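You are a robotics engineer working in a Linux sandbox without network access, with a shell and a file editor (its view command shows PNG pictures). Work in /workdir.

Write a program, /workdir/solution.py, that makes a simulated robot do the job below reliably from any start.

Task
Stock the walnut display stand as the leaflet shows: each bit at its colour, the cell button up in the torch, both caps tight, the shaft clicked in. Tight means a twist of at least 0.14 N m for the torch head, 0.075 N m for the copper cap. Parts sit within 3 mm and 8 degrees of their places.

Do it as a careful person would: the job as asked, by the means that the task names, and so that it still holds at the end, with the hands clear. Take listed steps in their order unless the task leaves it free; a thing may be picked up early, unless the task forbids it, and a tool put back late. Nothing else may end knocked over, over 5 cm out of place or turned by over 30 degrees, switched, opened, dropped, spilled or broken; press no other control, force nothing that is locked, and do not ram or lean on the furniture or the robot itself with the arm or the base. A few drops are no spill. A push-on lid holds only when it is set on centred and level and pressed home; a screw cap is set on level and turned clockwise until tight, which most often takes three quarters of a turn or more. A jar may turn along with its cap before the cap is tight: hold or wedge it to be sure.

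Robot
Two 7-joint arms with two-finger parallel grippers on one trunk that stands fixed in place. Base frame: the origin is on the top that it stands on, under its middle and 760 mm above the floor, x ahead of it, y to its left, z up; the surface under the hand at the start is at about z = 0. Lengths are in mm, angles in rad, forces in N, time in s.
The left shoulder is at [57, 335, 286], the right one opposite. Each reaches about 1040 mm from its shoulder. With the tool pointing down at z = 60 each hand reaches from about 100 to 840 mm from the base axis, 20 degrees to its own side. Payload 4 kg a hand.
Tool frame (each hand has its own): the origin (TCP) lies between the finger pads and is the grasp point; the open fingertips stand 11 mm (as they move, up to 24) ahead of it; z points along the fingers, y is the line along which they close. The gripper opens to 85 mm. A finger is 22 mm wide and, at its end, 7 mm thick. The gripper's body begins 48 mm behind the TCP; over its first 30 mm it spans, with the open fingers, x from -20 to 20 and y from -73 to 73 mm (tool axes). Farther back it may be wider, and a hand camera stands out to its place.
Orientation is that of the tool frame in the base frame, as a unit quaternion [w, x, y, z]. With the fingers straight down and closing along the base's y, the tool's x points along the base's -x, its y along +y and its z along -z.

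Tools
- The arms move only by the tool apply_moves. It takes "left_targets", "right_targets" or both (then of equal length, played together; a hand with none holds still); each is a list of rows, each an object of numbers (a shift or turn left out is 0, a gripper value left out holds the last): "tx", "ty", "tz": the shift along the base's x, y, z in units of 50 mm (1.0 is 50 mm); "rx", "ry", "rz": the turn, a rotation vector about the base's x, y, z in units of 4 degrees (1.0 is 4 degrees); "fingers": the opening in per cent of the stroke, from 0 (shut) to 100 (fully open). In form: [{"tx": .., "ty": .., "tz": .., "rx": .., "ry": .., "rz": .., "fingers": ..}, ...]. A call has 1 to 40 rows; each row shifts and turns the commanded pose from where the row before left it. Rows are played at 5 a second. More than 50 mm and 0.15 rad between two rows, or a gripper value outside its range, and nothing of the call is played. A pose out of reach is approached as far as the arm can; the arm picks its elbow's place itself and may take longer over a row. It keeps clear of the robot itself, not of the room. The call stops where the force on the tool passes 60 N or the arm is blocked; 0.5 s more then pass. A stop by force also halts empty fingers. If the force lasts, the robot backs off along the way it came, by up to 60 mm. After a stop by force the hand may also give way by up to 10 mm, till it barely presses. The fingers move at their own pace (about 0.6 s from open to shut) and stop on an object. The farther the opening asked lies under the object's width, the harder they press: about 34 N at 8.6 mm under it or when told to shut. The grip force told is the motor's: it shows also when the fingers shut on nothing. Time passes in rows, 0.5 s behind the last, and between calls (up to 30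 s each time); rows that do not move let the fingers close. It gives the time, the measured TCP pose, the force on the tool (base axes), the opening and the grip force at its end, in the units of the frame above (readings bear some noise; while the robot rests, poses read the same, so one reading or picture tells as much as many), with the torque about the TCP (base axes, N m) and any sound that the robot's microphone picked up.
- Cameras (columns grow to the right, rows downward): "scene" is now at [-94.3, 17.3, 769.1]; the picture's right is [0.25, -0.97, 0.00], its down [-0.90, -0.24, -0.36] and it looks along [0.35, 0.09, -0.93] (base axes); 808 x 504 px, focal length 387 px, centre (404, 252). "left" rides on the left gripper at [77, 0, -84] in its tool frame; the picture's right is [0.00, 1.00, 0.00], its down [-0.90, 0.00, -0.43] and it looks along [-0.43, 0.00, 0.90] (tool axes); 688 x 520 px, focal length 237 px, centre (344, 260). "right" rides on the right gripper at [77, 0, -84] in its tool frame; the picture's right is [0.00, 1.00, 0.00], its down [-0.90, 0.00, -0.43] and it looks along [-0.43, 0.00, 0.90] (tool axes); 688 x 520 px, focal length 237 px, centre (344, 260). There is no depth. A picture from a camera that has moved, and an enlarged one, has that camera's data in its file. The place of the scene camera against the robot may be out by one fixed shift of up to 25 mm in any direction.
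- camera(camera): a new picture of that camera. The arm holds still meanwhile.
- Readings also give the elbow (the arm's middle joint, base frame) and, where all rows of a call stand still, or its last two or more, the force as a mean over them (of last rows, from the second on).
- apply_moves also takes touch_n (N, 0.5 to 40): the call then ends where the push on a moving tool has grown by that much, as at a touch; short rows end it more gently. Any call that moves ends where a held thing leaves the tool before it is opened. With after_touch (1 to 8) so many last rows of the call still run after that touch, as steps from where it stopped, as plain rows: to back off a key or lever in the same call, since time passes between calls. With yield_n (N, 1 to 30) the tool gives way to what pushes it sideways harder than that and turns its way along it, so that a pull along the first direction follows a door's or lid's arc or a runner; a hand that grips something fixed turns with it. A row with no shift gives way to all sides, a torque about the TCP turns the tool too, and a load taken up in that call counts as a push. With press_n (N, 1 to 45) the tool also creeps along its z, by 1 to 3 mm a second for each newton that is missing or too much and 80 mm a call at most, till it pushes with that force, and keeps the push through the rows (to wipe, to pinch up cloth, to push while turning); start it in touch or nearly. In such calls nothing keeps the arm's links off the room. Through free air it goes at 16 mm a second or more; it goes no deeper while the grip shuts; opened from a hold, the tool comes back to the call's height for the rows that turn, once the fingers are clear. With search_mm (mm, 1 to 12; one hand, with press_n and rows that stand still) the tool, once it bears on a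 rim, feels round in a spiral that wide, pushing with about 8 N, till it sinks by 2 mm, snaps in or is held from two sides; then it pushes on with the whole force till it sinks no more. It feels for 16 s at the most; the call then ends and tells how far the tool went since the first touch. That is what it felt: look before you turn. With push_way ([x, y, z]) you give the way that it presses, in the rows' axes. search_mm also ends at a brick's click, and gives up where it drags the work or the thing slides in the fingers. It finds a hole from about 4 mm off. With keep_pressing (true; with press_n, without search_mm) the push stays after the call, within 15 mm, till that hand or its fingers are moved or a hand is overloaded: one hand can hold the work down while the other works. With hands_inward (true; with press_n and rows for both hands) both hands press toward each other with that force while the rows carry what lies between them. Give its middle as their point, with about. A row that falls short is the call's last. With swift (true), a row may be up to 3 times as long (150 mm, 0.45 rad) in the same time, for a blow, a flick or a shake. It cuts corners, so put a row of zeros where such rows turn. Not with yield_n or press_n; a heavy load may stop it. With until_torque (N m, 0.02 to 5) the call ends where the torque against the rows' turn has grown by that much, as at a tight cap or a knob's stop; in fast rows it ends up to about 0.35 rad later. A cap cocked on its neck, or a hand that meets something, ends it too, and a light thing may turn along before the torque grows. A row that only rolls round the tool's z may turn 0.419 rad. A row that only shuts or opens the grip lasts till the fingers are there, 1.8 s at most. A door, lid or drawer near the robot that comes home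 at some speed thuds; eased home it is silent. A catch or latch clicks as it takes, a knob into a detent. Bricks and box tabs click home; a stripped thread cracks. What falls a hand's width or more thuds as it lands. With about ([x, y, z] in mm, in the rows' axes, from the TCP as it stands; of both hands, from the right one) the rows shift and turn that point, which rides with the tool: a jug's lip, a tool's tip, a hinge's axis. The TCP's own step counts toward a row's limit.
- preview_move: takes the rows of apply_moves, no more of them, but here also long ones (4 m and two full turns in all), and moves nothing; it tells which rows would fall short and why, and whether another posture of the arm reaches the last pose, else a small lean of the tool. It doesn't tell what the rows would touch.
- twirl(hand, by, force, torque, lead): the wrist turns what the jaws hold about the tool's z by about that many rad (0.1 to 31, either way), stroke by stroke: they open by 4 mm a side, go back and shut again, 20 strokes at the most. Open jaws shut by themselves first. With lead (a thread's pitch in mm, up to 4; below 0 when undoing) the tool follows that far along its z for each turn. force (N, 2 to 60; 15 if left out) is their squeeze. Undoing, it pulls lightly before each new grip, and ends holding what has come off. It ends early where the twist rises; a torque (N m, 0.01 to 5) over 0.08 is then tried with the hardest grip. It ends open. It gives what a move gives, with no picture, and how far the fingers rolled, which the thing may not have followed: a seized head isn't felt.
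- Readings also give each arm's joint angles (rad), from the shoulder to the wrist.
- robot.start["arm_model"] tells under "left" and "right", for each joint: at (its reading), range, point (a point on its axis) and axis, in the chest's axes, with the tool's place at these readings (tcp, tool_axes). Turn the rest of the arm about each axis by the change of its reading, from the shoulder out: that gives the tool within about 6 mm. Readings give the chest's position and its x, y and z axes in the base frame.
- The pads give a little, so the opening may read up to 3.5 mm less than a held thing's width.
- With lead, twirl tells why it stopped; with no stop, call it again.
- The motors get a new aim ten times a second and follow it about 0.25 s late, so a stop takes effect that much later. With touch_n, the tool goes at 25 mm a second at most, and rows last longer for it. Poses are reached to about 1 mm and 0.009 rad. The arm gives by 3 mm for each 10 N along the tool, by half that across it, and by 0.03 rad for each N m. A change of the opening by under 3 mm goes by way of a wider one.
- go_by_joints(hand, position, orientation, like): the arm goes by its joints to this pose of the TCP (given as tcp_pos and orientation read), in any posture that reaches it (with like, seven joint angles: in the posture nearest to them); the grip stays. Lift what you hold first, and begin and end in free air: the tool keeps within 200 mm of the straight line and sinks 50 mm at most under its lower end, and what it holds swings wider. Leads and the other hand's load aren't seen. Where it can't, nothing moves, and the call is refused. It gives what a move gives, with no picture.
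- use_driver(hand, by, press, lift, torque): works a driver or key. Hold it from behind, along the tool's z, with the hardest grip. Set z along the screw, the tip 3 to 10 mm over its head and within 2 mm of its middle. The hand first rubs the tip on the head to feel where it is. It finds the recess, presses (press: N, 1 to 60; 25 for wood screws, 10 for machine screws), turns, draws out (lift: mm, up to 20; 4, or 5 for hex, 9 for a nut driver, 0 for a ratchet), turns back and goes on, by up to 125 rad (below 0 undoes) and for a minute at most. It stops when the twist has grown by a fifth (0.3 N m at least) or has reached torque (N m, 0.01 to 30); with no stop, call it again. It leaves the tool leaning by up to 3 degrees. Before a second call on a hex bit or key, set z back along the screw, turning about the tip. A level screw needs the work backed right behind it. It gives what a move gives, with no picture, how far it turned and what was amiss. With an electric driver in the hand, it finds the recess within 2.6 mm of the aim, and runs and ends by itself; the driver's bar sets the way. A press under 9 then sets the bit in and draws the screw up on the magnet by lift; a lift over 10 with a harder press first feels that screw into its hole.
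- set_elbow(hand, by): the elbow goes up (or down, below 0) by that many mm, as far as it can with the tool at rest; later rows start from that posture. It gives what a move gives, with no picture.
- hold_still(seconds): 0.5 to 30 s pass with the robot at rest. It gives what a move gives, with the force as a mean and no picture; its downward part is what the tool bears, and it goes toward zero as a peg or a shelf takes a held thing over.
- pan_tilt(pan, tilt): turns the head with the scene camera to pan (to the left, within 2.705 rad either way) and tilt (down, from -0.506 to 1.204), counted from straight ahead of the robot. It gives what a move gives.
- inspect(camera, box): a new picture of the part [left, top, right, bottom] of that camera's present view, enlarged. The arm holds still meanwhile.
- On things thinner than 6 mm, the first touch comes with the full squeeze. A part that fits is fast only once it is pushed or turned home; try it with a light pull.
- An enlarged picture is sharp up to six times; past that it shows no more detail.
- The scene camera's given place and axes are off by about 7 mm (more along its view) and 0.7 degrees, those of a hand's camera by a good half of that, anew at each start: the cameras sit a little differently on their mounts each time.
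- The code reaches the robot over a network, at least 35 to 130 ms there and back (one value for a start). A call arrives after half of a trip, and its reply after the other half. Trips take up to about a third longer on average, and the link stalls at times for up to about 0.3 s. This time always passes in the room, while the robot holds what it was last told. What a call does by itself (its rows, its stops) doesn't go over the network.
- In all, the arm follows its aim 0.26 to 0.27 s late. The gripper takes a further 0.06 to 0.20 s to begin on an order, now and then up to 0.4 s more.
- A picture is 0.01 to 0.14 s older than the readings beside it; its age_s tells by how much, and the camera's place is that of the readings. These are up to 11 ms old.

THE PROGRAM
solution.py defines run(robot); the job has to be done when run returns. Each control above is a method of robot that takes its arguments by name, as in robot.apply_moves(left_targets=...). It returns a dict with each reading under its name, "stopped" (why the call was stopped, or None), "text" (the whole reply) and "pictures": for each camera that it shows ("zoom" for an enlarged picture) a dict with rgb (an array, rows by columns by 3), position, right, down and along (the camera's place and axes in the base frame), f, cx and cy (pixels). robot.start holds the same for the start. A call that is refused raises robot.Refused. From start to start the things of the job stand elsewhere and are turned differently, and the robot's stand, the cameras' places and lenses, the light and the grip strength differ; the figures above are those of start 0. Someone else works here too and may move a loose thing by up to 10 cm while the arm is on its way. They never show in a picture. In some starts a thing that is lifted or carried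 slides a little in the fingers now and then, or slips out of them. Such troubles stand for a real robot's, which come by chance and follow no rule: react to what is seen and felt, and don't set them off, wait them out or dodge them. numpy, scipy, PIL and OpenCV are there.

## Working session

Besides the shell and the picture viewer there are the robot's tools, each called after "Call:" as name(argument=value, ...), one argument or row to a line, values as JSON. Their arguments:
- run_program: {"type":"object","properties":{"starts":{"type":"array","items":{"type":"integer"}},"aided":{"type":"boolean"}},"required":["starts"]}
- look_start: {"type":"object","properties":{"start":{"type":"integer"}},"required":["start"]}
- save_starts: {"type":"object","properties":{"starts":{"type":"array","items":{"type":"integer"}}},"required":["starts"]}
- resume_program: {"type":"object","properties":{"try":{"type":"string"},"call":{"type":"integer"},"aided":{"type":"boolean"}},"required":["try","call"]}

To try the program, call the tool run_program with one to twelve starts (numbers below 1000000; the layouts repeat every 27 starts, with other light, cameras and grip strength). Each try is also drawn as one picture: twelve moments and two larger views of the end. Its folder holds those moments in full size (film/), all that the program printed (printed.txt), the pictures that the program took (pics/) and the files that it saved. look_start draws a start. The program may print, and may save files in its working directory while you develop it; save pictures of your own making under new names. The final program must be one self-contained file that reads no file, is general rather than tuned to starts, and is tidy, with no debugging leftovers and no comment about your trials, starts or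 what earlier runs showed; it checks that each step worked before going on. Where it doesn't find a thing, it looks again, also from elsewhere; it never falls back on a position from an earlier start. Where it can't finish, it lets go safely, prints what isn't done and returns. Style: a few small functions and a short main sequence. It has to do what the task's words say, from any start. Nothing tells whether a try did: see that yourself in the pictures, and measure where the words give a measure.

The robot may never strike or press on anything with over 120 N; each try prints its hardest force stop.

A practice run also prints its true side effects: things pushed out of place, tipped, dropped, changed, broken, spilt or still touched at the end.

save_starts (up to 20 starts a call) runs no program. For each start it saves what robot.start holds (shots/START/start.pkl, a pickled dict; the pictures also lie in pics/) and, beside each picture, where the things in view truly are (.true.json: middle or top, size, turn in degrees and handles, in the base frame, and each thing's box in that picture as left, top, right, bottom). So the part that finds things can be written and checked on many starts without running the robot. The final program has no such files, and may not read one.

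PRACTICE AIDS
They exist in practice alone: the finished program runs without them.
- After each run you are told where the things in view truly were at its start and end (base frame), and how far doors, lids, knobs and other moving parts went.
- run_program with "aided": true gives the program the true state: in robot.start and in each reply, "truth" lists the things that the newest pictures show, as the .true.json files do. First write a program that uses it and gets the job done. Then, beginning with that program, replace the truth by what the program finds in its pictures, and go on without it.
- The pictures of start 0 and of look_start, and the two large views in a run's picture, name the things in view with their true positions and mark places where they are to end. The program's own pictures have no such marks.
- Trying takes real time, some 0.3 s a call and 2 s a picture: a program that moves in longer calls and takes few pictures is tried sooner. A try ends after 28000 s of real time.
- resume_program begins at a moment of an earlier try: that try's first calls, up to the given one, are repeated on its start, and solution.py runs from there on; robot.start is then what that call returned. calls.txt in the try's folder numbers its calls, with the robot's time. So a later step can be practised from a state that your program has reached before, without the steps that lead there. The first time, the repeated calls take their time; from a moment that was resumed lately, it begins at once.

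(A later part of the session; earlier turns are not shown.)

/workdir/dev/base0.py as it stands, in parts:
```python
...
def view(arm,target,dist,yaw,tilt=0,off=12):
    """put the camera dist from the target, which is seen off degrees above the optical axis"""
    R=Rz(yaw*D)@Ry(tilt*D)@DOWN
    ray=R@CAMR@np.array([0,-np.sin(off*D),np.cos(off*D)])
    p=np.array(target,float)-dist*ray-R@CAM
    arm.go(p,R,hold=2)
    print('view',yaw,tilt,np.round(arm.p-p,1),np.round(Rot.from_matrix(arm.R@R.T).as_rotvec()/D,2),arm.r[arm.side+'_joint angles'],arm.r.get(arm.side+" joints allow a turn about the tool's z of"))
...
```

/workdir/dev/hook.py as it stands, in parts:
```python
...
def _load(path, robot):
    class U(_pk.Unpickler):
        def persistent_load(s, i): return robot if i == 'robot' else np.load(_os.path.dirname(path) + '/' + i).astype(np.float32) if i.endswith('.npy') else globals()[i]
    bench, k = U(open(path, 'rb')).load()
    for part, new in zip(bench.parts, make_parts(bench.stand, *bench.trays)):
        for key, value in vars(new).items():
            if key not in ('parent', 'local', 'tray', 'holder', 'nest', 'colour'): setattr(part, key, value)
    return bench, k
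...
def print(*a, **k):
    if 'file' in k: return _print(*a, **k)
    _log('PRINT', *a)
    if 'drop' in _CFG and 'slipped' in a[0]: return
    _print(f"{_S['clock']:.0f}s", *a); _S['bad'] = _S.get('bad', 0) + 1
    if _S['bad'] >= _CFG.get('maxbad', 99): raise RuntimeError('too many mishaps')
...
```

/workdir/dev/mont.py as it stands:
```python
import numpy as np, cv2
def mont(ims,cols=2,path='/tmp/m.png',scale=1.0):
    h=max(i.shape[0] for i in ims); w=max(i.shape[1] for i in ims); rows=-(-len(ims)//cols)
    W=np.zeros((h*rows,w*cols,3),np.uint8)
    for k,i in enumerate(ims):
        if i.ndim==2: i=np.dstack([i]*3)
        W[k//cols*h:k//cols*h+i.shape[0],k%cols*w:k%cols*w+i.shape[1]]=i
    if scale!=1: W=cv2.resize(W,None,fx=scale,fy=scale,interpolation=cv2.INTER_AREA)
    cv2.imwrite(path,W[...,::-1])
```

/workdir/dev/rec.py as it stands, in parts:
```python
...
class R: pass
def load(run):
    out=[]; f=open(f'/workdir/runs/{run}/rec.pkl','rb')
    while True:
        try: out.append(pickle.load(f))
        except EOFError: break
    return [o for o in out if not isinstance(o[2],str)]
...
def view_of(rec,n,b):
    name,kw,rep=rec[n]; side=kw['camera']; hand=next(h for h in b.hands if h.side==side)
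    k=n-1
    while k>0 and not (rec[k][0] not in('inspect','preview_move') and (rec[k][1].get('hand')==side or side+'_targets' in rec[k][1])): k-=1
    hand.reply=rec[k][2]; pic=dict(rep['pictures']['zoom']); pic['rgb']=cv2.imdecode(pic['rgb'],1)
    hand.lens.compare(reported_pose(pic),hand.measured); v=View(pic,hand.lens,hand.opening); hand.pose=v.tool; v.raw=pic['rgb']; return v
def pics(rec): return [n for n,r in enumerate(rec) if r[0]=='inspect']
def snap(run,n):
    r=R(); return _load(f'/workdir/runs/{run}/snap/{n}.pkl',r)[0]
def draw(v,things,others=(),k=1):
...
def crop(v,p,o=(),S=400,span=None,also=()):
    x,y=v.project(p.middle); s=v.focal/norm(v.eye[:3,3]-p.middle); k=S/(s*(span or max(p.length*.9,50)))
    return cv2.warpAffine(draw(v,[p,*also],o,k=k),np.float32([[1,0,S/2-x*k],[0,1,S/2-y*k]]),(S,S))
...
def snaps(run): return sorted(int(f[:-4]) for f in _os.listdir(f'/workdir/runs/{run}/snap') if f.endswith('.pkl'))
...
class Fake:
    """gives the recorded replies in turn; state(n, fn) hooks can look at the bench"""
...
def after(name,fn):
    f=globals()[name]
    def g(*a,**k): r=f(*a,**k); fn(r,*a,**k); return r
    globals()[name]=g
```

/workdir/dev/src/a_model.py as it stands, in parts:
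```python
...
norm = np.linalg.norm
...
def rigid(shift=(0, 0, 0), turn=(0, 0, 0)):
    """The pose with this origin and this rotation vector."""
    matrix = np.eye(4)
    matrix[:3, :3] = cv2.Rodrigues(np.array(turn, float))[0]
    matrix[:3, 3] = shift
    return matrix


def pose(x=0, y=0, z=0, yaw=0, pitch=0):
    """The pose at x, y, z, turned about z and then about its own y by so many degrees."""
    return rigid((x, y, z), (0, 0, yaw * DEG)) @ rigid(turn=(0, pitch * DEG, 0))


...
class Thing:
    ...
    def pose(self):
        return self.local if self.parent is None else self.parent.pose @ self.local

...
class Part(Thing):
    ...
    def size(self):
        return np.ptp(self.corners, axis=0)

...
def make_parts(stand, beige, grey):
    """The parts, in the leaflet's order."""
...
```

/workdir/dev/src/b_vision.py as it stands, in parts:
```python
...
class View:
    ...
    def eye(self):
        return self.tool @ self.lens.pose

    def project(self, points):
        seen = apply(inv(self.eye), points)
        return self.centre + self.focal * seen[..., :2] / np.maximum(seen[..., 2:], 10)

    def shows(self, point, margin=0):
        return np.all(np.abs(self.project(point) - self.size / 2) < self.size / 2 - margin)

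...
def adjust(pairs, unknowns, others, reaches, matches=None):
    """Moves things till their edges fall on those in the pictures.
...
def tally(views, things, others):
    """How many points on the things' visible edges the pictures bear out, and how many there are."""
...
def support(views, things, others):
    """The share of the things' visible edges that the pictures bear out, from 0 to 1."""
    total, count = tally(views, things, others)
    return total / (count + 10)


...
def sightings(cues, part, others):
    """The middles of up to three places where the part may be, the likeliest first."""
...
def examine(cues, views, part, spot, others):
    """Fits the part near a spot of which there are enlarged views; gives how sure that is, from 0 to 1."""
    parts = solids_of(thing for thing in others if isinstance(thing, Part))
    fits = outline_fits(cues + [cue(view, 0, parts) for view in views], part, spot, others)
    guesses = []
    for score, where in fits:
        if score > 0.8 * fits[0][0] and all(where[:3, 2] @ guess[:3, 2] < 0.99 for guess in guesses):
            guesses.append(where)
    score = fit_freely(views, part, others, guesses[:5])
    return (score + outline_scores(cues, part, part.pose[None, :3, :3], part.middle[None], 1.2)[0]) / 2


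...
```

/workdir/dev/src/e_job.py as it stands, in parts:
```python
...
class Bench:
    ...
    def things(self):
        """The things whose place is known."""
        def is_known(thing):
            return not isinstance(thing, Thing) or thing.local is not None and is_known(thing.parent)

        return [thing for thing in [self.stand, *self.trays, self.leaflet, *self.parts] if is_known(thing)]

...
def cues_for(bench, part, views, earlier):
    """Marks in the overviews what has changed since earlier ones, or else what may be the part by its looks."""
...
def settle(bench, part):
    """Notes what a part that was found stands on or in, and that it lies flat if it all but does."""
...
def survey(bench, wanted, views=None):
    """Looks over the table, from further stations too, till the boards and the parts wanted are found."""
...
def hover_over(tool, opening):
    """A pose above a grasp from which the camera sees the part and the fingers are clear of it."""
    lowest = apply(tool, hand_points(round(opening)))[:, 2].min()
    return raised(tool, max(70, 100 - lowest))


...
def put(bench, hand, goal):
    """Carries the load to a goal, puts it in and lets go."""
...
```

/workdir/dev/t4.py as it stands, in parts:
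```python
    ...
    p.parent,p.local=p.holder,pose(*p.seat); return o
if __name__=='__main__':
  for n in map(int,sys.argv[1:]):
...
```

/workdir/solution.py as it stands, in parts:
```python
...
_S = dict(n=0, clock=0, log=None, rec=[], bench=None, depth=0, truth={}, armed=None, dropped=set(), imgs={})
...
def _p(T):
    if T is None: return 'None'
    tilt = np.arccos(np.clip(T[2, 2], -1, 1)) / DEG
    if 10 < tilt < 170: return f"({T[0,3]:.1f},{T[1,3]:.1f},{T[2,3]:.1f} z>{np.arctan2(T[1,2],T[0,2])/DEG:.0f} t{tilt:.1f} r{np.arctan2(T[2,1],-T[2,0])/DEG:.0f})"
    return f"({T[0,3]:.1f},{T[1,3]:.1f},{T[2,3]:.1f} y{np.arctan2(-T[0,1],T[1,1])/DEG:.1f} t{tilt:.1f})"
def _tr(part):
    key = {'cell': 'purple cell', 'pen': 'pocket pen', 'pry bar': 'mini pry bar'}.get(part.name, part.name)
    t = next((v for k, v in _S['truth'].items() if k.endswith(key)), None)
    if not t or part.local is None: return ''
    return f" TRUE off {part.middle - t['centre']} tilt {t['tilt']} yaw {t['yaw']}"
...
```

View /tmp/m.png

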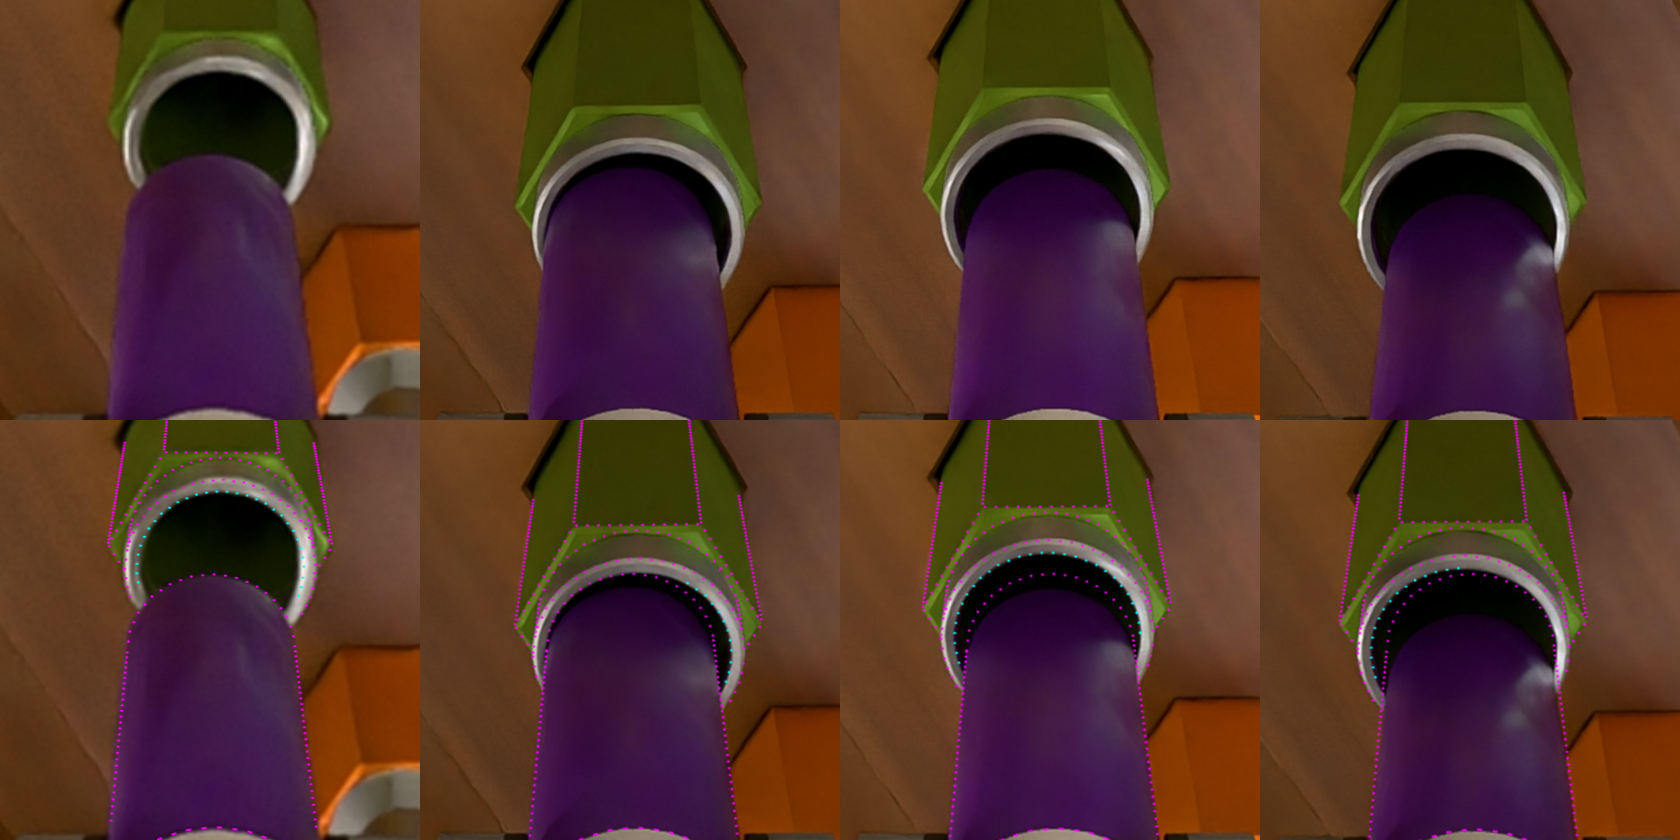

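```bash
cd /workdir/dev; cat > t13.py <<'E'
from rec import *
import rec as Rr
run='019_start20'
ims={}
def cr(view,p,S=300):
    x,y=view.project(p.middle); s=view.focal/norm(view.eye[:3,3]-p.middle); k=S/(s*max(p.size.max()*1.25,40))
    return cv2.warpAffine(view.raw,np.float32([[k,0,S/2-x*k],[0,k,S/2-y*k]]),(S,S),flags=cv2.INTER_CUBIC)
rec=load(run)
out=[]
for sn,n,k,parent in [(351,355,4,None),(394,400,5,None),(549,553,8,None),(695,700,16,None),(714,720,17,None),(564,569,9,None)]:
    b=snap(run,sn); n=min(m for m in pics(rec) if m>sn); v=view_of(rec,n,b); out.append(cr(v,b.parts[k]))
for sn,n,k in [(394,413,5),(549,564,8),(695,714,16)]:
    b=snap(run,sn); p=b.parts[k]; p.parent,p.local=p.holder,pose(*p.seat); v=view_of(rec,n,b); out.append(cr(v,p))
b=snap(run,216); p=b.parts[3]; v=view_of(rec,340,b); p.put(None,pose(57,160.4,9,-51,90)); out.append(cr(v,p))
cv2.imwrite('/tmp/m.png',np.vstack([np.hstack(out[:5]),np.hstack(out[5:10])])[...,::-1])
E
python3 t13.py
```

```text
(no output)
```

View /tmp/m.png

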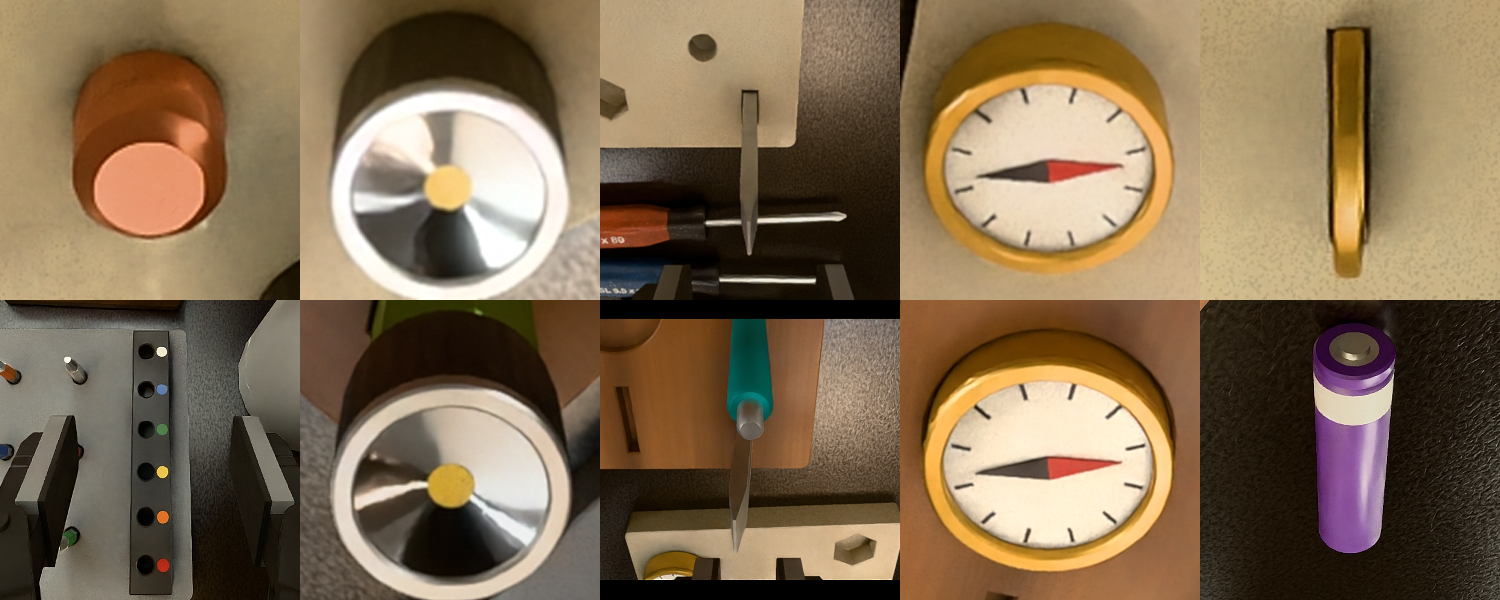

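```bash
cd /workdir/runs; ls 019_start20 017_start27; cat 017_start27/printed.txt | tail -5; python3 - <<'E'
import json,glob
for f in sorted(glob.glob('/workdir/runs/017_start27/*.json'))[:3]: print(f, open(f).read()[:600])
E
grep -h 'refit token\|refit pry' */log.txt | grep TRUE | cut -c1-140
```

```text
017_start27:
calls.txt
film
film.png
log.txt
pics
printed.txt
rec.pkl
snap
solution.py

019_start20:
calls.txt
film
film.png
log.txt
pics
printed.txt
rec.pkl
snap
solution.py
746s The stand is stocked.
[564 1567.0] refit pry bar 0.27 (219.8,49.7,10.0 y-93.2 t0.0) TRUE off [ 4.82 -1.3   0.  ] tilt 3 yaw -92.0 0.1s
[732 1817.9] refit token 0.69 (160.0,48.8,40.0 z>-2 t90.0 r0) TRUE off [ 0.05 -0.23  0.  ] tilt 9 yaw -92.0 0.1s
[289  733.6] refit pry bar 0.53 (271.4,-26.5,10.0 y-99.4 t0.0) TRUE off [-0.57 -1.49 -0.  ] tilt 0 yaw -99.0 0.1s
```

```bash
cd /workdir/runs; grep -h "support \[" 019_start*/log.txt | sed -E "s/.*support \['([a-z ]+)'\] ([0-9.]+).*/\1:\2/" | awk -F: '{a[$1]=a[$1]" "$2} END{for(k in a) print k":"a[k]}' | cut -c1-200; echo; grep -h " slide " 019_start*/log.txt | sed -E "s/.*slide ([a-z ]+) ([0-9.]+).*/\1:\2/" | awk -F: '{a[$1]=a[$1]" "$2} END{for(k in a) print k":"a[k]}' | cut -c1-900
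```

```text
yellow bit: 0.54
bit rail: 0.67 0.64 0.62 0.64 0.66 0.64 0.61 0.62 0.63 0.64
stand: 0.62 0.63 0.55 0.63 0.67 0.72 0.74 0.74 0.74 0.74 0.61 0.60 0.67 0.72 0.62 0.71 0.73 0.68 0.51 0.65 0.62 0.65 0.66 0.65 0.59 0.68 0.75 0.61 0.60 0.59 0.71 0.72 0.75 0.70 0.71
torch barrel: 0.59 0.54 0.69 0.55 0.56 0.56 0.54 0.67 0.63
white bit: 0.44
cell: 0.69 0.56 0.59 0.70 0.55 0.60 0.69 0.65 0.73
green bit: 0.43
pry bar: 0.64 0.54
pen: 0.73 0.70 0.70 0.68 0.64
driver handle: 0.57 0.45 0.59 0.62 0.51
blue bit: 0.52
red bit: 0.46 0.48
copper cap: 0.46 0.62 0.49
copper capsule: 0.56 0.47 0.36 0.74 0.53 0.52 0.56 0.64 0.59 0.40
compass: 0.53
orange bit: 0.39 0.51 0.44 0.46
token: 0.64
torch head: 0.58 0.23 0.25 0.55 0.41 0.64 0.52
extension shaft: 0.44 0.44

stand: 0.63 0.62 0.49 0.48 0.64 0.63 0.44 0.57 0.57 0.38 0.63 0.37 0.33 0.35 0.56 0.57 0.52 0.55 0.64 0.70 0.39 0.39 0.39 0.37 0.71 0.58 0.59 0.34 0.68 0.33 0.65 0.71 0.68 0.56 0.56 0.63 0.34 0.51 0.56 0.56 0.29 0.59 0.65 0.45 0.56 0.69 0.56 0.62 0.32 0.69 0.73 0.71 0.70 0.63 0.31 0.33
grey tray: 0.41 0.55 0.39 0.39 0.40 0.41 0.39 0.41 0.41 0.41 0.42 0.57 0.42 0.41 0.41 0.41 0.58 0.41 0.53 0.42 0.61 0.41 0.41 0.41 0.37 0.35 0.36 0.59 0.54 0.55 0.55 0.33 0.32
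beige tray: 0.66 0.52 0.51 0.51 0.51 0.50 0.60 0.65 0.53 0.59 0.53 0.62 0.51 0.46 0.63 0.44 0.43 0.45 0.45 0.48 0.64 0.67 0.49 0.71 0.48 0.70 0.63 0.75 0.40 0.39 0.39 0.39 0.50 0.61 0.56 0.60 0.64 0.65 0.47 0.61 0.52 0.51
leaflet: 0.48 0.39 0.39 0.43 0.50 0.47 0.52 0.48 0.36 0.35 0.32 0.33 0.33 0.41 0.40 0.44 0.48 0.48 0.34 0.40 0.38 0.39 0.40
```

```bash
cd /workdir/dev; cat > t14.py <<'E'
from rec import *
for run in sys.argv[1:]:
    rec=load(run); last=None
    for n,(a,kw,r) in enumerate(rec):
        tr=r.get('truth') or {}
        for t in (tr.get('things',[]) if isinstance(tr,dict) else tr):
            if 'token' in t['name']:
                s={k:v for k,v in t.items() if k not in('name','box','boxes')}
                if s!=last: print(run,n,s); last=s
E
python3 t14.py 019_start20 016_start0 016_start1 016_start7 016_start9 015_start0 2>&1 | cut -c1-220; ./lg 019_start20 714 735 | cut -c1-200
```

```text
019_start20 0 {'centre': [165.0, -142.0, 23.0], 'size': [36.0, 4.0, 36.0], 'yaw': -90.0, 'tilt': 2, 'foot_top_z': [4.0, 42.0]}
019_start20 91 {'centre': [164.0, -142.0, 23.0], 'size': [36.0, 4.0, 36.0], 'yaw': -90.0, 'tilt': 2, 'foot_top_z': [4.0, 42.0]}
019_start20 488 {'centre': [165.0, -142.0, 23.0], 'size': [36.0, 4.0, 36.0], 'yaw': -90.0, 'tilt': 2, 'foot_top_z': [5.0, 42.0]}
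019_start20 557 {'centre': [164.0, -142.0, 23.0], 'size': [36.0, 4.0, 36.0], 'yaw': -90.0, 'tilt': 2, 'foot_top_z': [5.0, 42.0]}
019_start20 723 {'centre': [165.0, -142.0, 23.0], 'size': [36.0, 4.0, 36.0], 'yaw': -90.0, 'tilt': 2, 'foot_top_z': [4.0, 42.0]}
019_start20 724 {'centre': [165.0, -141.0, 43.0], 'size': [36.0, 4.0, 36.0], 'yaw': -90.0, 'tilt': 2, 'foot_top_z': [25.0, 62.0]}
019_start20 725 {'centre': [164.0, -141.0, 137.0], 'size': [36.0, 4.0, 36.0], 'yaw': -90.0, 'tilt': 2, 'foot_top_z': [119.0, 156.0]}
019_start20 726 {'centre': [163.0, 49.0, 72.0], 'size': [36.0, 4.0, 36.0], 'yaw': -92.0, 'tilt': 2, 'foot_top_z': [53.0, 91.0]}
019_start20 728 {'centre': [161.0, 51.0, 52.0], 'size': [36.0, 4.0, 36.0], 'yaw': -92.0, 'tilt': 2, 'foot_top_z': [33.0, 70.0]}
019_start20 729 {'centre': [162.0, 51.0, 40.0], 'size': [36.0, 4.0, 36.0], 'yaw': -92.0, 'tilt': 2, 'foot_top_z': [21.0, 59.0]}
019_start20 730 {'centre': [162.0, 49.0, 40.0], 'size': [36.0, 4.0, 36.0], 'yaw': -92.0, 'tilt': 9, 'foot_top_z': [19.0, 60.0]}
Traceback (most recent call last):
  File "/workdir/dev/t14.py", line 3, in <module>
    rec=load(run); last=None
  File "/workdir/dev/rec.py", line 8, in load
    out=[]; f=open(f'/workdir/runs/{run}/rec.pkl','rb')
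              ~~~~^^^^^^^^^^^^^^^^^^^^^^^^^^^^^^^^^^^^^
FileNotFoundError: [Errno 2] No such file or directory: '/workdir/runs/015_start0/rec.pkl'
[714 1792.5] refit compass 0.53 (164.2,105.7,26.0 y-92.9 t0.0) TRUE off [-0.79 0.66 -0.5 ] tilt 0 yaw -92.0
[714 1792.5] ===== token
[715 1794.0] r 3 [165.6,109.4,246.3] F [-0.6,0.5,-0.2] o 54.1 j7 0.7 
[715 1794.0] REFUSED go_by_joints it found no way there; nothing moved
[716 1798.0] r 17 [289.4,-518.2,329.1] F [-0.4,-0.2,0.2] o 54.1 j7 0.2 
[718 1798.0] plan_move token left cost 4.0 pick(164.2,-147.3,55.5 z>90 t165.0 r-0) put(162.0,44.5,72.5 z>88 t165.0 r-0) span 4.0 to stand drop 0
[719 1802.8] l 20 [163.5,-146.4,125.5] F [0.2,-0.3,0.2] o 32.8 j7 0.6 
[720 1802.8] slide beige tray 0.75 (222.6,-105.1,0.0 y-90.1 t0.0)
[720 1802.8] support ['token'] 0.64
[721 1804.4] l 4 [164.9,-146.9,74.3] F [-0.2,0.8,-0.6] o 13.0 j7 0.7 
[722 1805.8] l 4 {'touch_n': 4} [165.2,-149.0,55.5] F [0.4,0.8,0.3] o 13.0 j7 0.7 
[723 1807.0] l 1 [165.2,-149.2,55.6] F [-0.4,0.7,0.1] o 3.9 j7 0.7 
[724 1808.1] l 3 [164.7,-148.8,75.6] F [0.2,0.0,-0.7] o 3.9 j7 0.6 
[725 1809.4] l 3 [164.8,-148.2,169.8] F [-0.5,0.8,0.2] o 3.9 j7 0.6 
[725 1809.4] REFUSED go_by_joints it found no way there; nothing moved
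[726 1811.5] l 7 [162.7,41.8,104.4] F [0.3,-0.1,-0.5] o 3.9 j7 0.9 
[727 1811.5] slide stand 0.68 (193.6,152.2,0.0 y-92.5 t0.0)
[727 1811.5] fit_load token 0.61 moved [-0.34 0.14 -0.01] [-0.11 -0.18 0.03]
[727 1811.5] take_aim (162.0,43.7,72.4 z>87 t165.2 r-0)
[728 1813.1] l 4 [161.2,43.8,84.5] F [-0.1,-0.4,-0.5] o 3.9 j7 0.9 
[729 1815.2] l 7 {'touch_n': 5} [162.3,43.5,72.6] F [-0.3,-1.3,1.3] o 3.9 j7 0.9 @ 7: TOUCH
[729 1815.2] insert token True off [ 0.3 -0.25 0.17] depth 10
[730 1816.4] l 1 [161.9,44.6,72.6] F [-0.2,-0.2,-0.6] o 13.9 j7 0.9 
[731 1817.9] l 5 [161.9,44.0,142.4] F [1.3,-0.3,-0.4] o 13.9 j7 0.8 
[732 1817.9] refit token 0.69 (160.0,48.8,40.0 z>-2 t90.0 r0) TRUE off [ 0.05 -0.23 0. ] tilt 9 yaw -92.0
[733 1819.3] l 3 [160.7,45.9,247.7] F [-0.7,0.4,-0.2] o 13.9 j7 0.7 
[734 1824.4] l go_by 0 [161.4,44.3,247.5] F [0.0,0.3,-0.3] o 13.9 j7 -0.0 
[735 1828.4] l 13 [291.5,519.7,331.5] F [-0.2,-0.4,-0.3] o 13.9 j7 1.2 
[735 1828.4] PRINT Not done: bit rail,red bit,orange bit,yellow bit,green bit,blue bit,white bit
[735 1828.4] real 4093 cpu 450
```

```bash
cd /workdir; python3 - <<'E'
import json,glob,numpy as np
rows=[]
for d in sorted(glob.glob('shots/*'),key=lambda s:int(s.split('/')[1])):
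    th={}
    for f in glob.glob(d+'/**/*.true.json',recursive=True):
        j=json.load(open(f)); 
        for t in (j['things'] if isinstance(j,dict) else j): th[t['name']]=t
    tok=next((v for k,v in th.items() if 'token' in k),None); tr=next((v for k,v in th.items() if 'beige' in k),None)
    if tok and tr:
        a=np.radians(tr['yaw']); o=np.array(tok['centre'][:2])-tr['centre'][:2]
        rows.append((o[0]*np.cos(a)+o[1]*np.sin(a), -o[0]*np.sin(a)+o[1]*np.cos(a), tok['tilt'], tok['centre'][2], *tok['foot_top_z']))
rows=np.array(rows); print(rows.round(1).T); print(rows.mean(0)); print(list(th)); print(tok)
E
```

```text
[]
nan
['walnut display stand', 'torch barrel', 'driver handle', 'copper capsule', 'pocket pen', 'mini pry bar', 'purple cell', 'bit rail', 'long red bit', 'long orange bit', 'long yellow bit', 'long green bit', 'long blue bit', 'long white bit', 'brass compass', 'brass token']
{'name': 'brass token', 'centre': [217.0, -244.0, 23.0], 'size': [36.0, 4.0, 36.0], 'yaw': -88.0, 'tilt': 2, 'foot_top_z': [4.0, 42.0]}<stdin>:12: RuntimeWarning: Mean of empty slice.
numpy/_core/_methods.py:144: RuntimeWarning: invalid value encountered in scalar divide
  ret = ret.dtype.type(ret / rcount)
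```

```bash
cd /workdir; python3 - <<'E'
import json,glob,numpy as np
rows=[]
for d in sorted(glob.glob('shots/*'),key=lambda s:int(s.split('/')[1])):
    th={}
    for f in glob.glob(d+'/**/*.true.json',recursive=True):
        j=json.load(open(f)); 
        for t in (j['things'] if isinstance(j,dict) else j): th[t['name']]=t
    tok=th.get('brass token'); c=th.get('brass compass'); p=th.get('pocket pen'); b=th.get('mini pry bar')
    if tok and c and p and b:
        P=np.array([c['centre'][:2],p['centre'][:2],b['centre'][:2]]); Q=np.array([[-34,-56],[22,42],[50,62]])
        zp=(P-P.mean(0))@[1,1j]; zq=(Q-Q.mean(0))@[1,1j]; r=np.sum(zp*zq.conj()); r/=abs(r)
        o=((np.array(tok['centre'][:2])-P.mean(0))@[1,1j])/r+Q.mean(0)@[1,1j]
        rows.append((o.real,o.imag, tok['tilt'], tok['centre'][2], *tok['foot_top_z']))
rows=np.array(rows); np.set_printoptions(linewidth=200,suppress=True); print(rows.round(1).T); print(rows.mean(0))
E
```

```text
[[ 37.   37.   37.   37.   37.   35.9  36.   37.   37.   37.   37.   37.   35.   37.   37.   37.   37.   37.   35.9  37.   37.   37.   37.   37.   37.   37.1]
 [-58.  -58.  -58.  -58.  -58.  -58.5 -58.  -58.  -58.  -58.  -58.  -58.  -58.  -58.  -58.  -58.  -58.  -58.  -58.5 -58.  -58.  -58.  -58.  -58.  -58.  -57.7]
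 [  2.    2.    2.    2.    2.    2.    2.    2.    2.    2.    2.    2.    2.    2.    2.    2.    2.    2.    2.    2.    1.    2.    2.    2.    2.    2. ]
 [ 23.   23.   23.   23.   23.   23.   23.   23.   23.   23.   23.   23.   23.   23.   23.   23.   23.   23.   23.   23.   23.   23.   23.   23.   23.   23. ]
 [  4.    4.    4.    4.    4.    4.    4.    4.    4.    4.    4.    4.    4.    4.    4.    4.    4.    4.    4.    4.    5.    4.    4.    4.    4.    4. ]
 [ 42.   42.   42.   42.   42.   42.   42.   42.   42.   42.   42.   42.   42.   42.   42.   42.   42.   42.   42.   42.   41.   42.   42.   42.   42.   42. ]]
[ 36.80128399 -58.0245636    1.96153846  23.           4.03846154  41.96153846]
```

```bash
cd /workdir/dev; for r in 0 5 6; do echo "#### $r"; ./lh 019_start$r | grep 'PRINT\|settle\|--- survey\|FORCED' | sed -E 's/^\[ *([0-9]+) [0-9. ]+\]/\1/; s/the fingers//' | cut -c1-120 | awk '!(/no hand can/ && seen++)' ; done
```

```text
#### 0
40 --- survey torch barrel
53 settle copper capsule None (247.2,-290.5,45.8 y-130.9 t179.9) TRUE off [ 0.25 -0.45 -5.7 ] tilt 0 yaw 109.0
53 settle cell None (477.8,-236.2,0.0 y162.1 t0.0) TRUE off [ 0.77 -0.21 -1.25] tilt 0 yaw 121.0
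62 FORCED DROP
64 PRINT torch barrel: the torch barrel slipped out of 
64 --- survey torch barrel
87 settle torch barrel None (346.3,-45.4,12.0 z>78 t90.0 r-30) TRUE off [0.61 0.31 0. ] tilt 90 yaw -12.0
131 FORCED DROP
133 PRINT driver handle: the driver handle slipped out of 
133 --- survey driver handle
162 PRINT Not seen so far: driver handle
174 settle driver handle None (313.0,296.7,19.0 y-21.5 t0.0) TRUE off [ 0.03 -0.28 13.5 ] tilt 0 yaw -82.0
232 PRINT copper capsule: the copper capsule was missed by 
232 --- survey copper capsule
260 settle copper capsule None (120.3,-140.3,8.5 z>17 t90.0 r-30) TRUE off [-0.34 0.27 -0.5 ] tilt 90 yaw 107.0
370 PRINT cell: the cell does not go in
374 PRINT cell: the cell is not where it was
374 --- survey cell
401 settle cell None (452.5,-241.7,9.0 z>14 t90.0 r136) TRUE off [-0.64 -0.06 -0. ] tilt 90 yaw 104.0
475 FORCED DROP
477 PRINT torch head: the torch head slipped out of 
477 --- survey torch head
500 settle torch head beige tray (272.5,-159.3,19.0 y-89.9 t0.0)
505 PRINT torch head: the torch head is not where it was
505 --- survey torch head
526 settle torch head beige tray (272.2,-159.1,19.0 y-89.9 t0.0)
531 PRINT torch head: the torch head is not where it was
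531 --- survey torch head
557 settle torch head None (272.1,-159.9,49.0 y-139.8 t180.0)
600 PRINT torch head: the torch head is not tight
610 PRINT torch head: the torch head is not tight
620 PRINT torch head: the torch head is not tight
630 PRINT torch head: the torch head is not tight
#### 5
38 --- survey torch barrel
64 settle driver handle None (375.5,262.3,0.0 y-64.6 t0.0) TRUE off [ 0.5 0.34 -0.5 ] tilt 0 yaw -124.0
64 settle cell None (389.1,-252.5,0.0 y-178.7 t0.0) TRUE off [ 0.11 -0.47 -1.25] tilt 0 yaw 162.0
64 settle torch barrel None (338.5,121.1,0.0 y-124.0 t0.0) TRUE off [ 0.53 0.06 -0.5 ] tilt 0 yaw -64.0
64 settle copper capsule None (448.5,-319.9,0.0 y-12.4 t0.0) TRUE off [-0.52 -0.86 -0.5 ] tilt 0 yaw -72.0
106 FORCED DROP
108 PRINT copper capsule: the copper capsule slipped out of 
108 --- survey copper capsule
131 settle copper capsule None (472.8,-310.9,8.5 z>16 t90.0 r-90) TRUE off [ 0.37 0.01 -0.5 ] tilt 90 yaw -74.0
242 PRINT cell: the cell does not go in
246 PRINT cell: the cell is not where it was
246 --- survey cell
271 settle cell None (373.8,-227.0,9.0 z>-70 t90.0 r35) TRUE off [ 0.44 -0.93 -0.03] tilt 90 yaw -160.0
271 PRINT Not seen so far: stand
271 PRINT Not seen so far: stand
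285 PRINT Not seen so far: stand
291 PRINT Not done: cell,copper cap,torch head,extension shaft,pen,pry bar,bit rail,red bit,orange bit,yellow bit,green 
#### 6
43 --- survey torch barrel
64 settle cell None (433.0,-136.9,0.0 y62.8 t0.0) TRUE off [ 0.01 0.1 -1.25] tilt 0 yaw 6.0
64 settle copper capsule None (179.3,-201.6,8.5 z>156 t90.0 r90) TRUE off [-0.08 -0.34 -0.5 ] tilt 90 yaw -114.0
64 settle torch barrel None (400.1,-178.5,0.0 y-28.3 t0.0) TRUE off [ 0.06 -0.52 -0.5 ] tilt 0 yaw -88.0
64 settle driver handle None (498.2,349.3,2.8 y126.0 t0.4) TRUE off [0.03 0.21 2.32] tilt 0 yaw -54.0
89 FORCED DROP
91 PRINT driver handle: the driver handle slipped out of 
91 --- survey driver handle
115 settle driver handle None (353.5,171.1,10.5 z>-78 t90.0 r-90) TRUE off [ 0.57 -0.54 -0.5 ] tilt 90 yaw 12.0
115 PRINT driver handle: no hand can take the driver handle to its place
232 FORCED DROP
234 PRINT pen: the pen slipped out of 
234 --- survey pen
257 settle pen None (291.0,-145.8,24.2 z>117 t82.4 r106) TRUE off [ 0.69 -1.06 0.07] tilt 83 yaw 27.0
343 FORCED DROP
345 PRINT orange bit: the orange bit slipped out of 
345 --- survey orange bit
367 settle orange bit None (322.5,-632.4,9.2 z>172 t82.9 r29) TRUE off [ 107.94 -850.94 9.27] tilt 90 yaw -112.0
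377 PRINT orange bit: the orange bit was missed by 
377 --- survey orange bit
401 settle orange bit None (304.0,-630.8,9.9 z>-7 t94.4 r-148) TRUE off [ 138.8 -855.7 5.02] tilt 90 yaw -112.0
411 PRINT orange bit: the orange bit was missed by 
```

```bash
cd /workdir/dev; cat t11.py; ls ../runs/019_start0/snap | tr '\n' ' '; ./lh 019_start0 40 54 | cut -c1-170; ./lh 019_start0 133 175 | cut -c1-170;  ./lh 019_start0 477 558 | grep 'sightings\|examine'| cut -c1-170; ./lh 019_start6 345 402 | grep 'sightings\|examine'| cut -c1-170
```

```text
# offline: sightings + examine on recorded enlargements
exec(open('rec.py').read())
TR=pickle.load(open('truth.pkl','rb'))
NM=['torch barrel','driver handle','copper capsule','purple cell']
for run in sys.argv[1:]:
    n=int(run.split('start')[1]); T=TR[n%27]
    b=snap(run,snaps(run)[1]); rec=load(run); P=pics(rec); views=[view_of(rec,k,b) for k in P[:6]]
    Z=[k for k in P if k>snaps(run)[0] and rec[k][1]['box'][2]-rec[k][1]['box'][0]<300]
    for p in b.parts[:4]: p.parent=p.local=None
    boards=b.things()
    for p,nm in zip(b.parts,NM):
        if T[nm]['foot_top_z'][0]==5: continue
        t=time.time(); cues=cues_for(b,p,views,False); others=b.things()
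        for spot in sightings(cues,p,boards):
            close={}
            for k in Z:
                v=view_of(rec,k,b)
                if v.shows(spot,90): close[tuple(v.eye[:2,3]//40)]=v
            close=list(close.values())[:4]; off=norm(spot-T[nm]['centre'])
            if len(close)<1: print(n,p.name,spot.round(),'no views',off<25); continue
            s=examine(cues,close,p,spot,others); o=outline_scores(cues,p,p.pose[None,:3,:3],p.middle[None],1.2)[0]
            o2=outline_scores([cue(v,0,[]) for v in close],p,p.pose[None,:3,:3],p.middle[None],0.8)[0]
            print(n,p.name,'TRUE' if off<25 else '',len(close),f'sup {s:.2f} outl {o:.2f} {o2:.2f}',_p(p.pose),(p.middle-T[nm]['centre']).round(1) if off<25 else '',round(time.time()-t)); p.local=None
122.pkl 133.pkl 197.pkl 232.pkl 279.pkl 374.pkl 40.pkl 433.pkl 465.pkl 477.pkl 505.pkl 53.pkl 531.pkl 64.pkl img0.npy img1.npy img2.npy img3.npy img4.npy img5.npy [ 40 75.5] support ['stand'] 0.62
[ 40 75.5] support ['stand'] 0.63
[ 40 75.5] support ['stand'] 0.55
[ 40 75.5] support ['stand'] 0.63
[ 40 75.5] support ['stand'] 0.67
[ 40 75.5] support ['stand'] 0.72
[ 40 75.5] support ['stand'] 0.74
[ 40 75.5] support ['stand'] 0.74
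[ 40 75.5] support ['stand'] 0.74
[ 40 75.5] support ['stand'] 0.74
[ 40 75.5] calibrate True (248.6,16.8,0.0 y-92.9 t0.0) [-0.45 0.4 2.01][ 0.02 -0.56 0.05] [-4.01 3. 0.77][-0.05 -0.33 -0.14]
[ 40 75.5] --- survey torch barrel
[ 40 75.5] find_board beige tray 0.50 (273.4,-205.4,0.0 y-89.9 t0.0)
[ 40 75.5] find_board grey tray 0.43 (260.2,255.3,0.0 y-80.0 t0.0)
[ 40 75.5] find_board leaflet 0.42 (380.5,50.1,0.0 y-90.1 t0.0)
[ 40 75.5] sightings copper capsule [[247,-291,26]]
[ 40 75.5] sightings cell [[478,-236,32]]
[ 53 137.7] examine copper capsule 0.71 sup 0.61 views 3 (247.2,-290.5,45.8 y-130.9 t179.9) TRUE off [ 0.25 -0.45 -5.7 ] tilt 0 yaw 109.0
[ 53 137.7] examine cell 0.70 sup 0.69 views 3 (477.8,-236.2,1.1 y162.1 t0.1) TRUE off [ 0.77 -0.21 -0.14] tilt 0 yaw 121.0
[ 53 137.7] settle copper capsule None (247.2,-290.5,45.8 y-130.9 t179.9) TRUE off [ 0.25 -0.45 -5.7 ] tilt 0 yaw 109.0
[ 53 137.7] settle cell None (477.8,-236.2,0.0 y162.1 t0.0) TRUE off [ 0.77 -0.21 -1.25] tilt 0 yaw 121.0
[ 53 137.7] ===== torch barrel
<run_path>.Mishap: the torch head is not tight
During handling of the above exception,another exception occurred:
RuntimeError: too many mishaps
[133 316.0] PRINT driver handle: the driver handle slipped out of the fingers
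[133 316.0] --- survey driver handle
[147 339.8] sightings driver handle [[36,-245,12],[315,-146,21],[506,-406,11]]
[162 366.5] examine driver handle 0.28 sup 0.21 views 5 (355.1,-145.9,19.7 z>179 t91.8 r-151) TRUE off [ 3.64 -442.2 -25.56] tilt 0 yaw -82.0
[162 366.5] examine driver handle 0.28 sup 0.32 views 3 (503.6,-367.5,11.2 z>-89 t88.9 r-100) TRUE off [ 191.49 -702.97 -32.08] tilt 0 yaw -82.0
[162 366.5] PRINT Not seen so far: driver handle
[162 366.5] sightings driver handle [[313,297,57],[260,-338,11]]
[174 403.6] examine driver handle 0.50 sup 0.38 views 3 (312.9,296.6,21.1 y-21.5 t0.3) TRUE off [ 0.03 -0.28 15.57] tilt 0 yaw -82.0
[174 403.6] examine driver handle 0.40 sup 0.31 views 3 (284.6,-335.6,11.3 z>-178 t89.3 r-91) TRUE off [ -66.83 -634.3 -32.27] tilt 0 yaw -82.0
[174 403.6] settle driver handle None (313.0,296.7,19.0 y-21.5 t0.0) TRUE off [ 0.03 -0.28 13.5 ] tilt 0 yaw -82.0
<run_path>.Mishap: the torch head is not tight
During handling of the above exception,another exception occurred:
RuntimeError: too many mishaps
[490 1080.0] sightings torch head [[271,-162,34]]
[500 1110.1] examine torch head 0.53 sup 0.59 views 4 (272.0,-160.2,17.7 y82.5 t0.2)
[517 1144.8] sightings torch head [[271,-160,34]]
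[526 1173.7] examine torch head 0.59 sup 0.63 views 4 (271.8,-160.3,17.9 y-54.4 t0.5)
[543 1206.9] sightings torch head [[272,-162,34],[339,-150,19]]
[557 1241.5] examine torch head 0.57 sup 0.63 views 4 (272.1,-160.0,47.7 y-139.8 t179.8)
[557 1241.5] examine torch head 0.27 sup 0.22 views 5 (351.9,-149.1,28.2 z>178 t114.2 r93)
[358 860.0] sightings orange bit [[191,222,4],[295,-634,3]]
[367 883.0] examine orange bit 0.55 sup 0.52 views 2 (213.6,213.2,2.7 z>158 t89.5 r-89) TRUE off [ 0.42 0.47 -0.06] tilt 90 yaw -112.0
[367 883.0] examine orange bit 0.59 sup 0.57 views 2 (322.5,-632.4,9.2 z>172 t82.9 r29) TRUE off [ 107.94 -850.94 9.27] tilt 90 yaw -112.0
[390 927.6] sightings orange bit [[191,221,4],[312,-635,3]]
[401 954.4] examine orange bit 0.58 sup 0.54 views 2 (213.9,213.4,4.2 z>158 t90.1 r90) TRUE off [0.68 0.67 1.16] tilt 90 yaw -112.0
[401 954.4] examine orange bit 0.61 sup 0.59 views 2 (304.0,-630.8,9.9 z>-7 t94.4 r-148) TRUE off [ 138.8 -855.7 5.02] tilt 90 yaw -112.0
```

```bash
cd /workdir/dev; cat > t15.py <<'E'
from rec import *
import rec as Rr
run='019_start0'; rec=load(run)
b=snap(run,477); p=b.parts[5]; p.parent,p.local=p.tray,pose(*p.nest)
ims=[]
for n in pics(rec):
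    if 497<n<506:
        v=view_of(rec,n,b); ims.append(crop(v,p,b.things(),S=330,span=60)); print(n, support([v],[p],b.things()))
b=snap(run,53); p=b.parts[2]
for n in pics(rec):
    if 40<n<54:
        v=view_of(rec,n,b)
        if v.shows(p.middle,60): ims.append(crop(v,p,b.things(),S=330,span=70))
while len(ims)%4: ims.append(ims[0]*0)
cv2.imwrite('/tmp/m.png',np.vstack([np.hstack(ims[k:k+4]) for k in range(0,len(ims),4)])[...,::-1])
E
python3 t15.py
```

```text
499 0.2424690111834696
500 0.4638431838947651
505 0.21286663937932324
```

View /tmp/m.png

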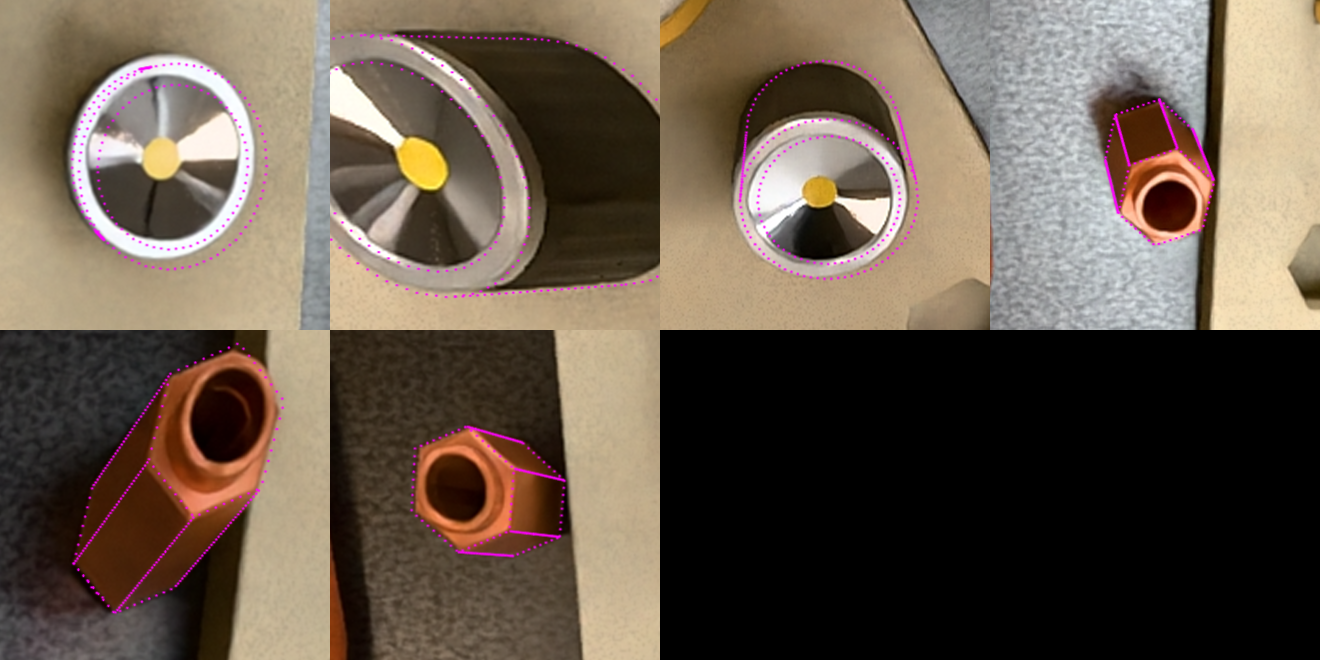

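```bash
cd /workdir/dev; cat > t16.py <<'E'
from rec import *
import rec as Rr
def ff(r,views,part,others,guesses):
    print(part.name,'->',_p(part.pose) if 0 else Rr._p(part.pose), round(r,2)); keep=part.local
    for g in guesses:
        out=[]
        for roll in {24:(0,),6:(0,20,40),2:(0,90,180,270)}[part.faces]:
            part.put(None,g@pose(yaw=roll)); axes=part.pose@rigid(part.centre)
            adjust([(v,part) for v in views],[(part,axes,(2,2,2,4,4,8))],others,(2,1.2))
            t,c=tally(views,[part],others); out.append(f'{t-.3*c:.0f}/{c}')
        print('   ',Rr._p(g),out)
    part.local=keep
Rr.after('fit_freely',ff)
run,a,z=sys.argv[1],int(sys.argv[2]),int(sys.argv[3])
rec=load(run); fake=Fake(rec,a,z); b,k=Rr._load(f'/workdir/runs/{run}/snap/{a}.pkl',fake)
try:
    if b.first_views: survey(b,[b.parts[k]])
    else: survey(b,b.parts[:4],[view_of(rec,n,b) for n in pics(rec)[:6]])
except Stop: pass
E
python3 t16.py 019_start0 40 54
```

```text
replay diverges at 44 inspect apply_moves
```

```bash
cd /workdir/dev; cat > t17.py <<'E'
# offline: redo sightings + examine of recorded surveys.  t17.py run:snap[:partindex] ...
exec(open('rec.py').read())
import re
def fresh(b):
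    for part,new in zip(b.parts,make_parts(b.stand,*b.trays)):
        for key,value in vars(new).items():
            if key not in ('parent','local','tray','holder','nest','colour','last'): setattr(part,key,value)
def case(run,n,k=None,verbose=False):
    rec=load(run); S=snaps(run); end=next((s for s in S if s>n),len(rec))
    b,kk=_load(f'/workdir/runs/{run}/snap/{n}.pkl',R()); k=kk if k is None else k
    P=[m for m in pics(rec) if n<m<=end]; wide=lambda m: rec[m][1]['box'][2]-rec[m][1]['box'][0]==398
    if not b.first_views:
        b,_=_load(f'/workdir/runs/{run}/snap/{end}.pkl',R()); views=b.first_views; b.first_views=[]
        for q in b.parts[:4]: q.parent=q.local=None
    else: views=[view_of(rec,m,b) for m in P if wide(m)][:6]
    p=b.parts[k]; p.parent=p.local=None
    if not hasattr(p,'last') or p.last is None: p.last=next((h.pose[:3,3] for h in b.hands if not h.parked),None) if b.first_views else None
    for m in range(end+1):
        tr=rec[min(m,len(rec)-1)][2].get('truth') or {}
        if m<=(P[-1] if P else n) and m<n+30:
            for t in (tr.get('things',[]) if isinstance(tr,dict) else tr): _S['truth'][t['name']]=t
    Z=[view_of(rec,m,b) for m in P if not wide(m)]
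    others=b.things(); cues=cues_for(b,p,views,b.first_views); t=time.time()
    for spot in leads_for(b,p,views,cues) if 'leads_for' in globals() else sightings(cues,p,others):
        close={}
        for v in Z:
            if v.shows(spot,90) and v.eye[2,3]>350: close.setdefault(tuple(v.eye[:2,3]//40),v)
        close=list(close.values())[:5]
        if len(close)<1: print(run,n,p.name,spot.round(),'no views'); continue
        s=examine(cues,close,p,spot,others)
        if s>.36: settle(b,p)
        print(run,n,p.name,spot.round(),len(close),f'{s:.2f}',p.parent and p.parent.name,_p(p.pose),_tr(p),round(time.time()-t),flush=True); p.parent=p.local=None
if __name__=='__main__':
    if sys.argv[1]=='-v':
        sys.argv.pop(1)
        def ff(r,views,part,others,guesses):
            keep=part.local
            for g in guesses:
                out=[]
                for roll in {24:(0,),6:(0,20,40),2:(0,90,180,270)}[part.faces]:
                    part.put(None,g@pose(yaw=roll)); axes=part.pose@rigid(part.centre)
                    adjust([(v,part) for v in views],[(part,axes,(2,2,2,4,4,8))],others,(2,1.2))
                    t,c=tally(views,[part],others); out.append(f'{t-.3*c:.0f}/{c}')
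                print('   ',_p(g),out)
            part.local=keep
        after('fit_freely',ff)
    for a in sys.argv[1:]:
        r,*z=a.split(':'); case(r.replace('s','_start'),*map(int,z))
E
python3 t17.py -v 019s0:40:2 019s0:531
```

```text
    (246.8,-290.6,0.0 y107.2 t0.0) ['210/914', '96/911', '17/911']
    (247.1,-289.9,51.0 y-133.2 t180.0) ['202/664', '-9/658', '56/664']
019_start0 40 copper capsule [ 247. -291.   26.] 3 0.71 None (247.1,-290.4,45.8 y-131.0 t179.9)  TRUE off [ 0.17 -0.38 -5.72] tilt 0 yaw 109.0 13
    (271.9,-160.2,49.0 y87.2 t180.0) ['339/951']
    (271.7,-160.4,19.0 y-115.9 t0.0) ['337/947']
    (272.1,-164.5,18.4 z>95 t10.4 r-25) ['226/937']
    (271.4,-158.6,47.5 z>-81 t168.9 r22) ['188/974']
019_start0 531 torch head [ 272. -162.   33.] 5 0.58 None (272.1,-160.1,49.0 y90.9 t180.0)  18
    (354.0,-151.4,20.8 z>175 t95.9 r104) ['-69/709']
    (323.6,-148.0,16.8 z>-7 t83.9 r122) ['-78/692']
    (343.4,-146.1,12.6 z>-126 t35.7 r-170) ['-151/1018']
    (324.1,-150.9,15.3 z>8 t64.5 r96) ['-95/839']
    (339.2,-140.2,30.1 z>-85 t120.6 r-122) ['-104/924']
019_start0 531 torch head [ 339. -150.   19.] 5 0.30 None (324.6,-148.3,16.8 z>-8 t81.5 r112)  24
```

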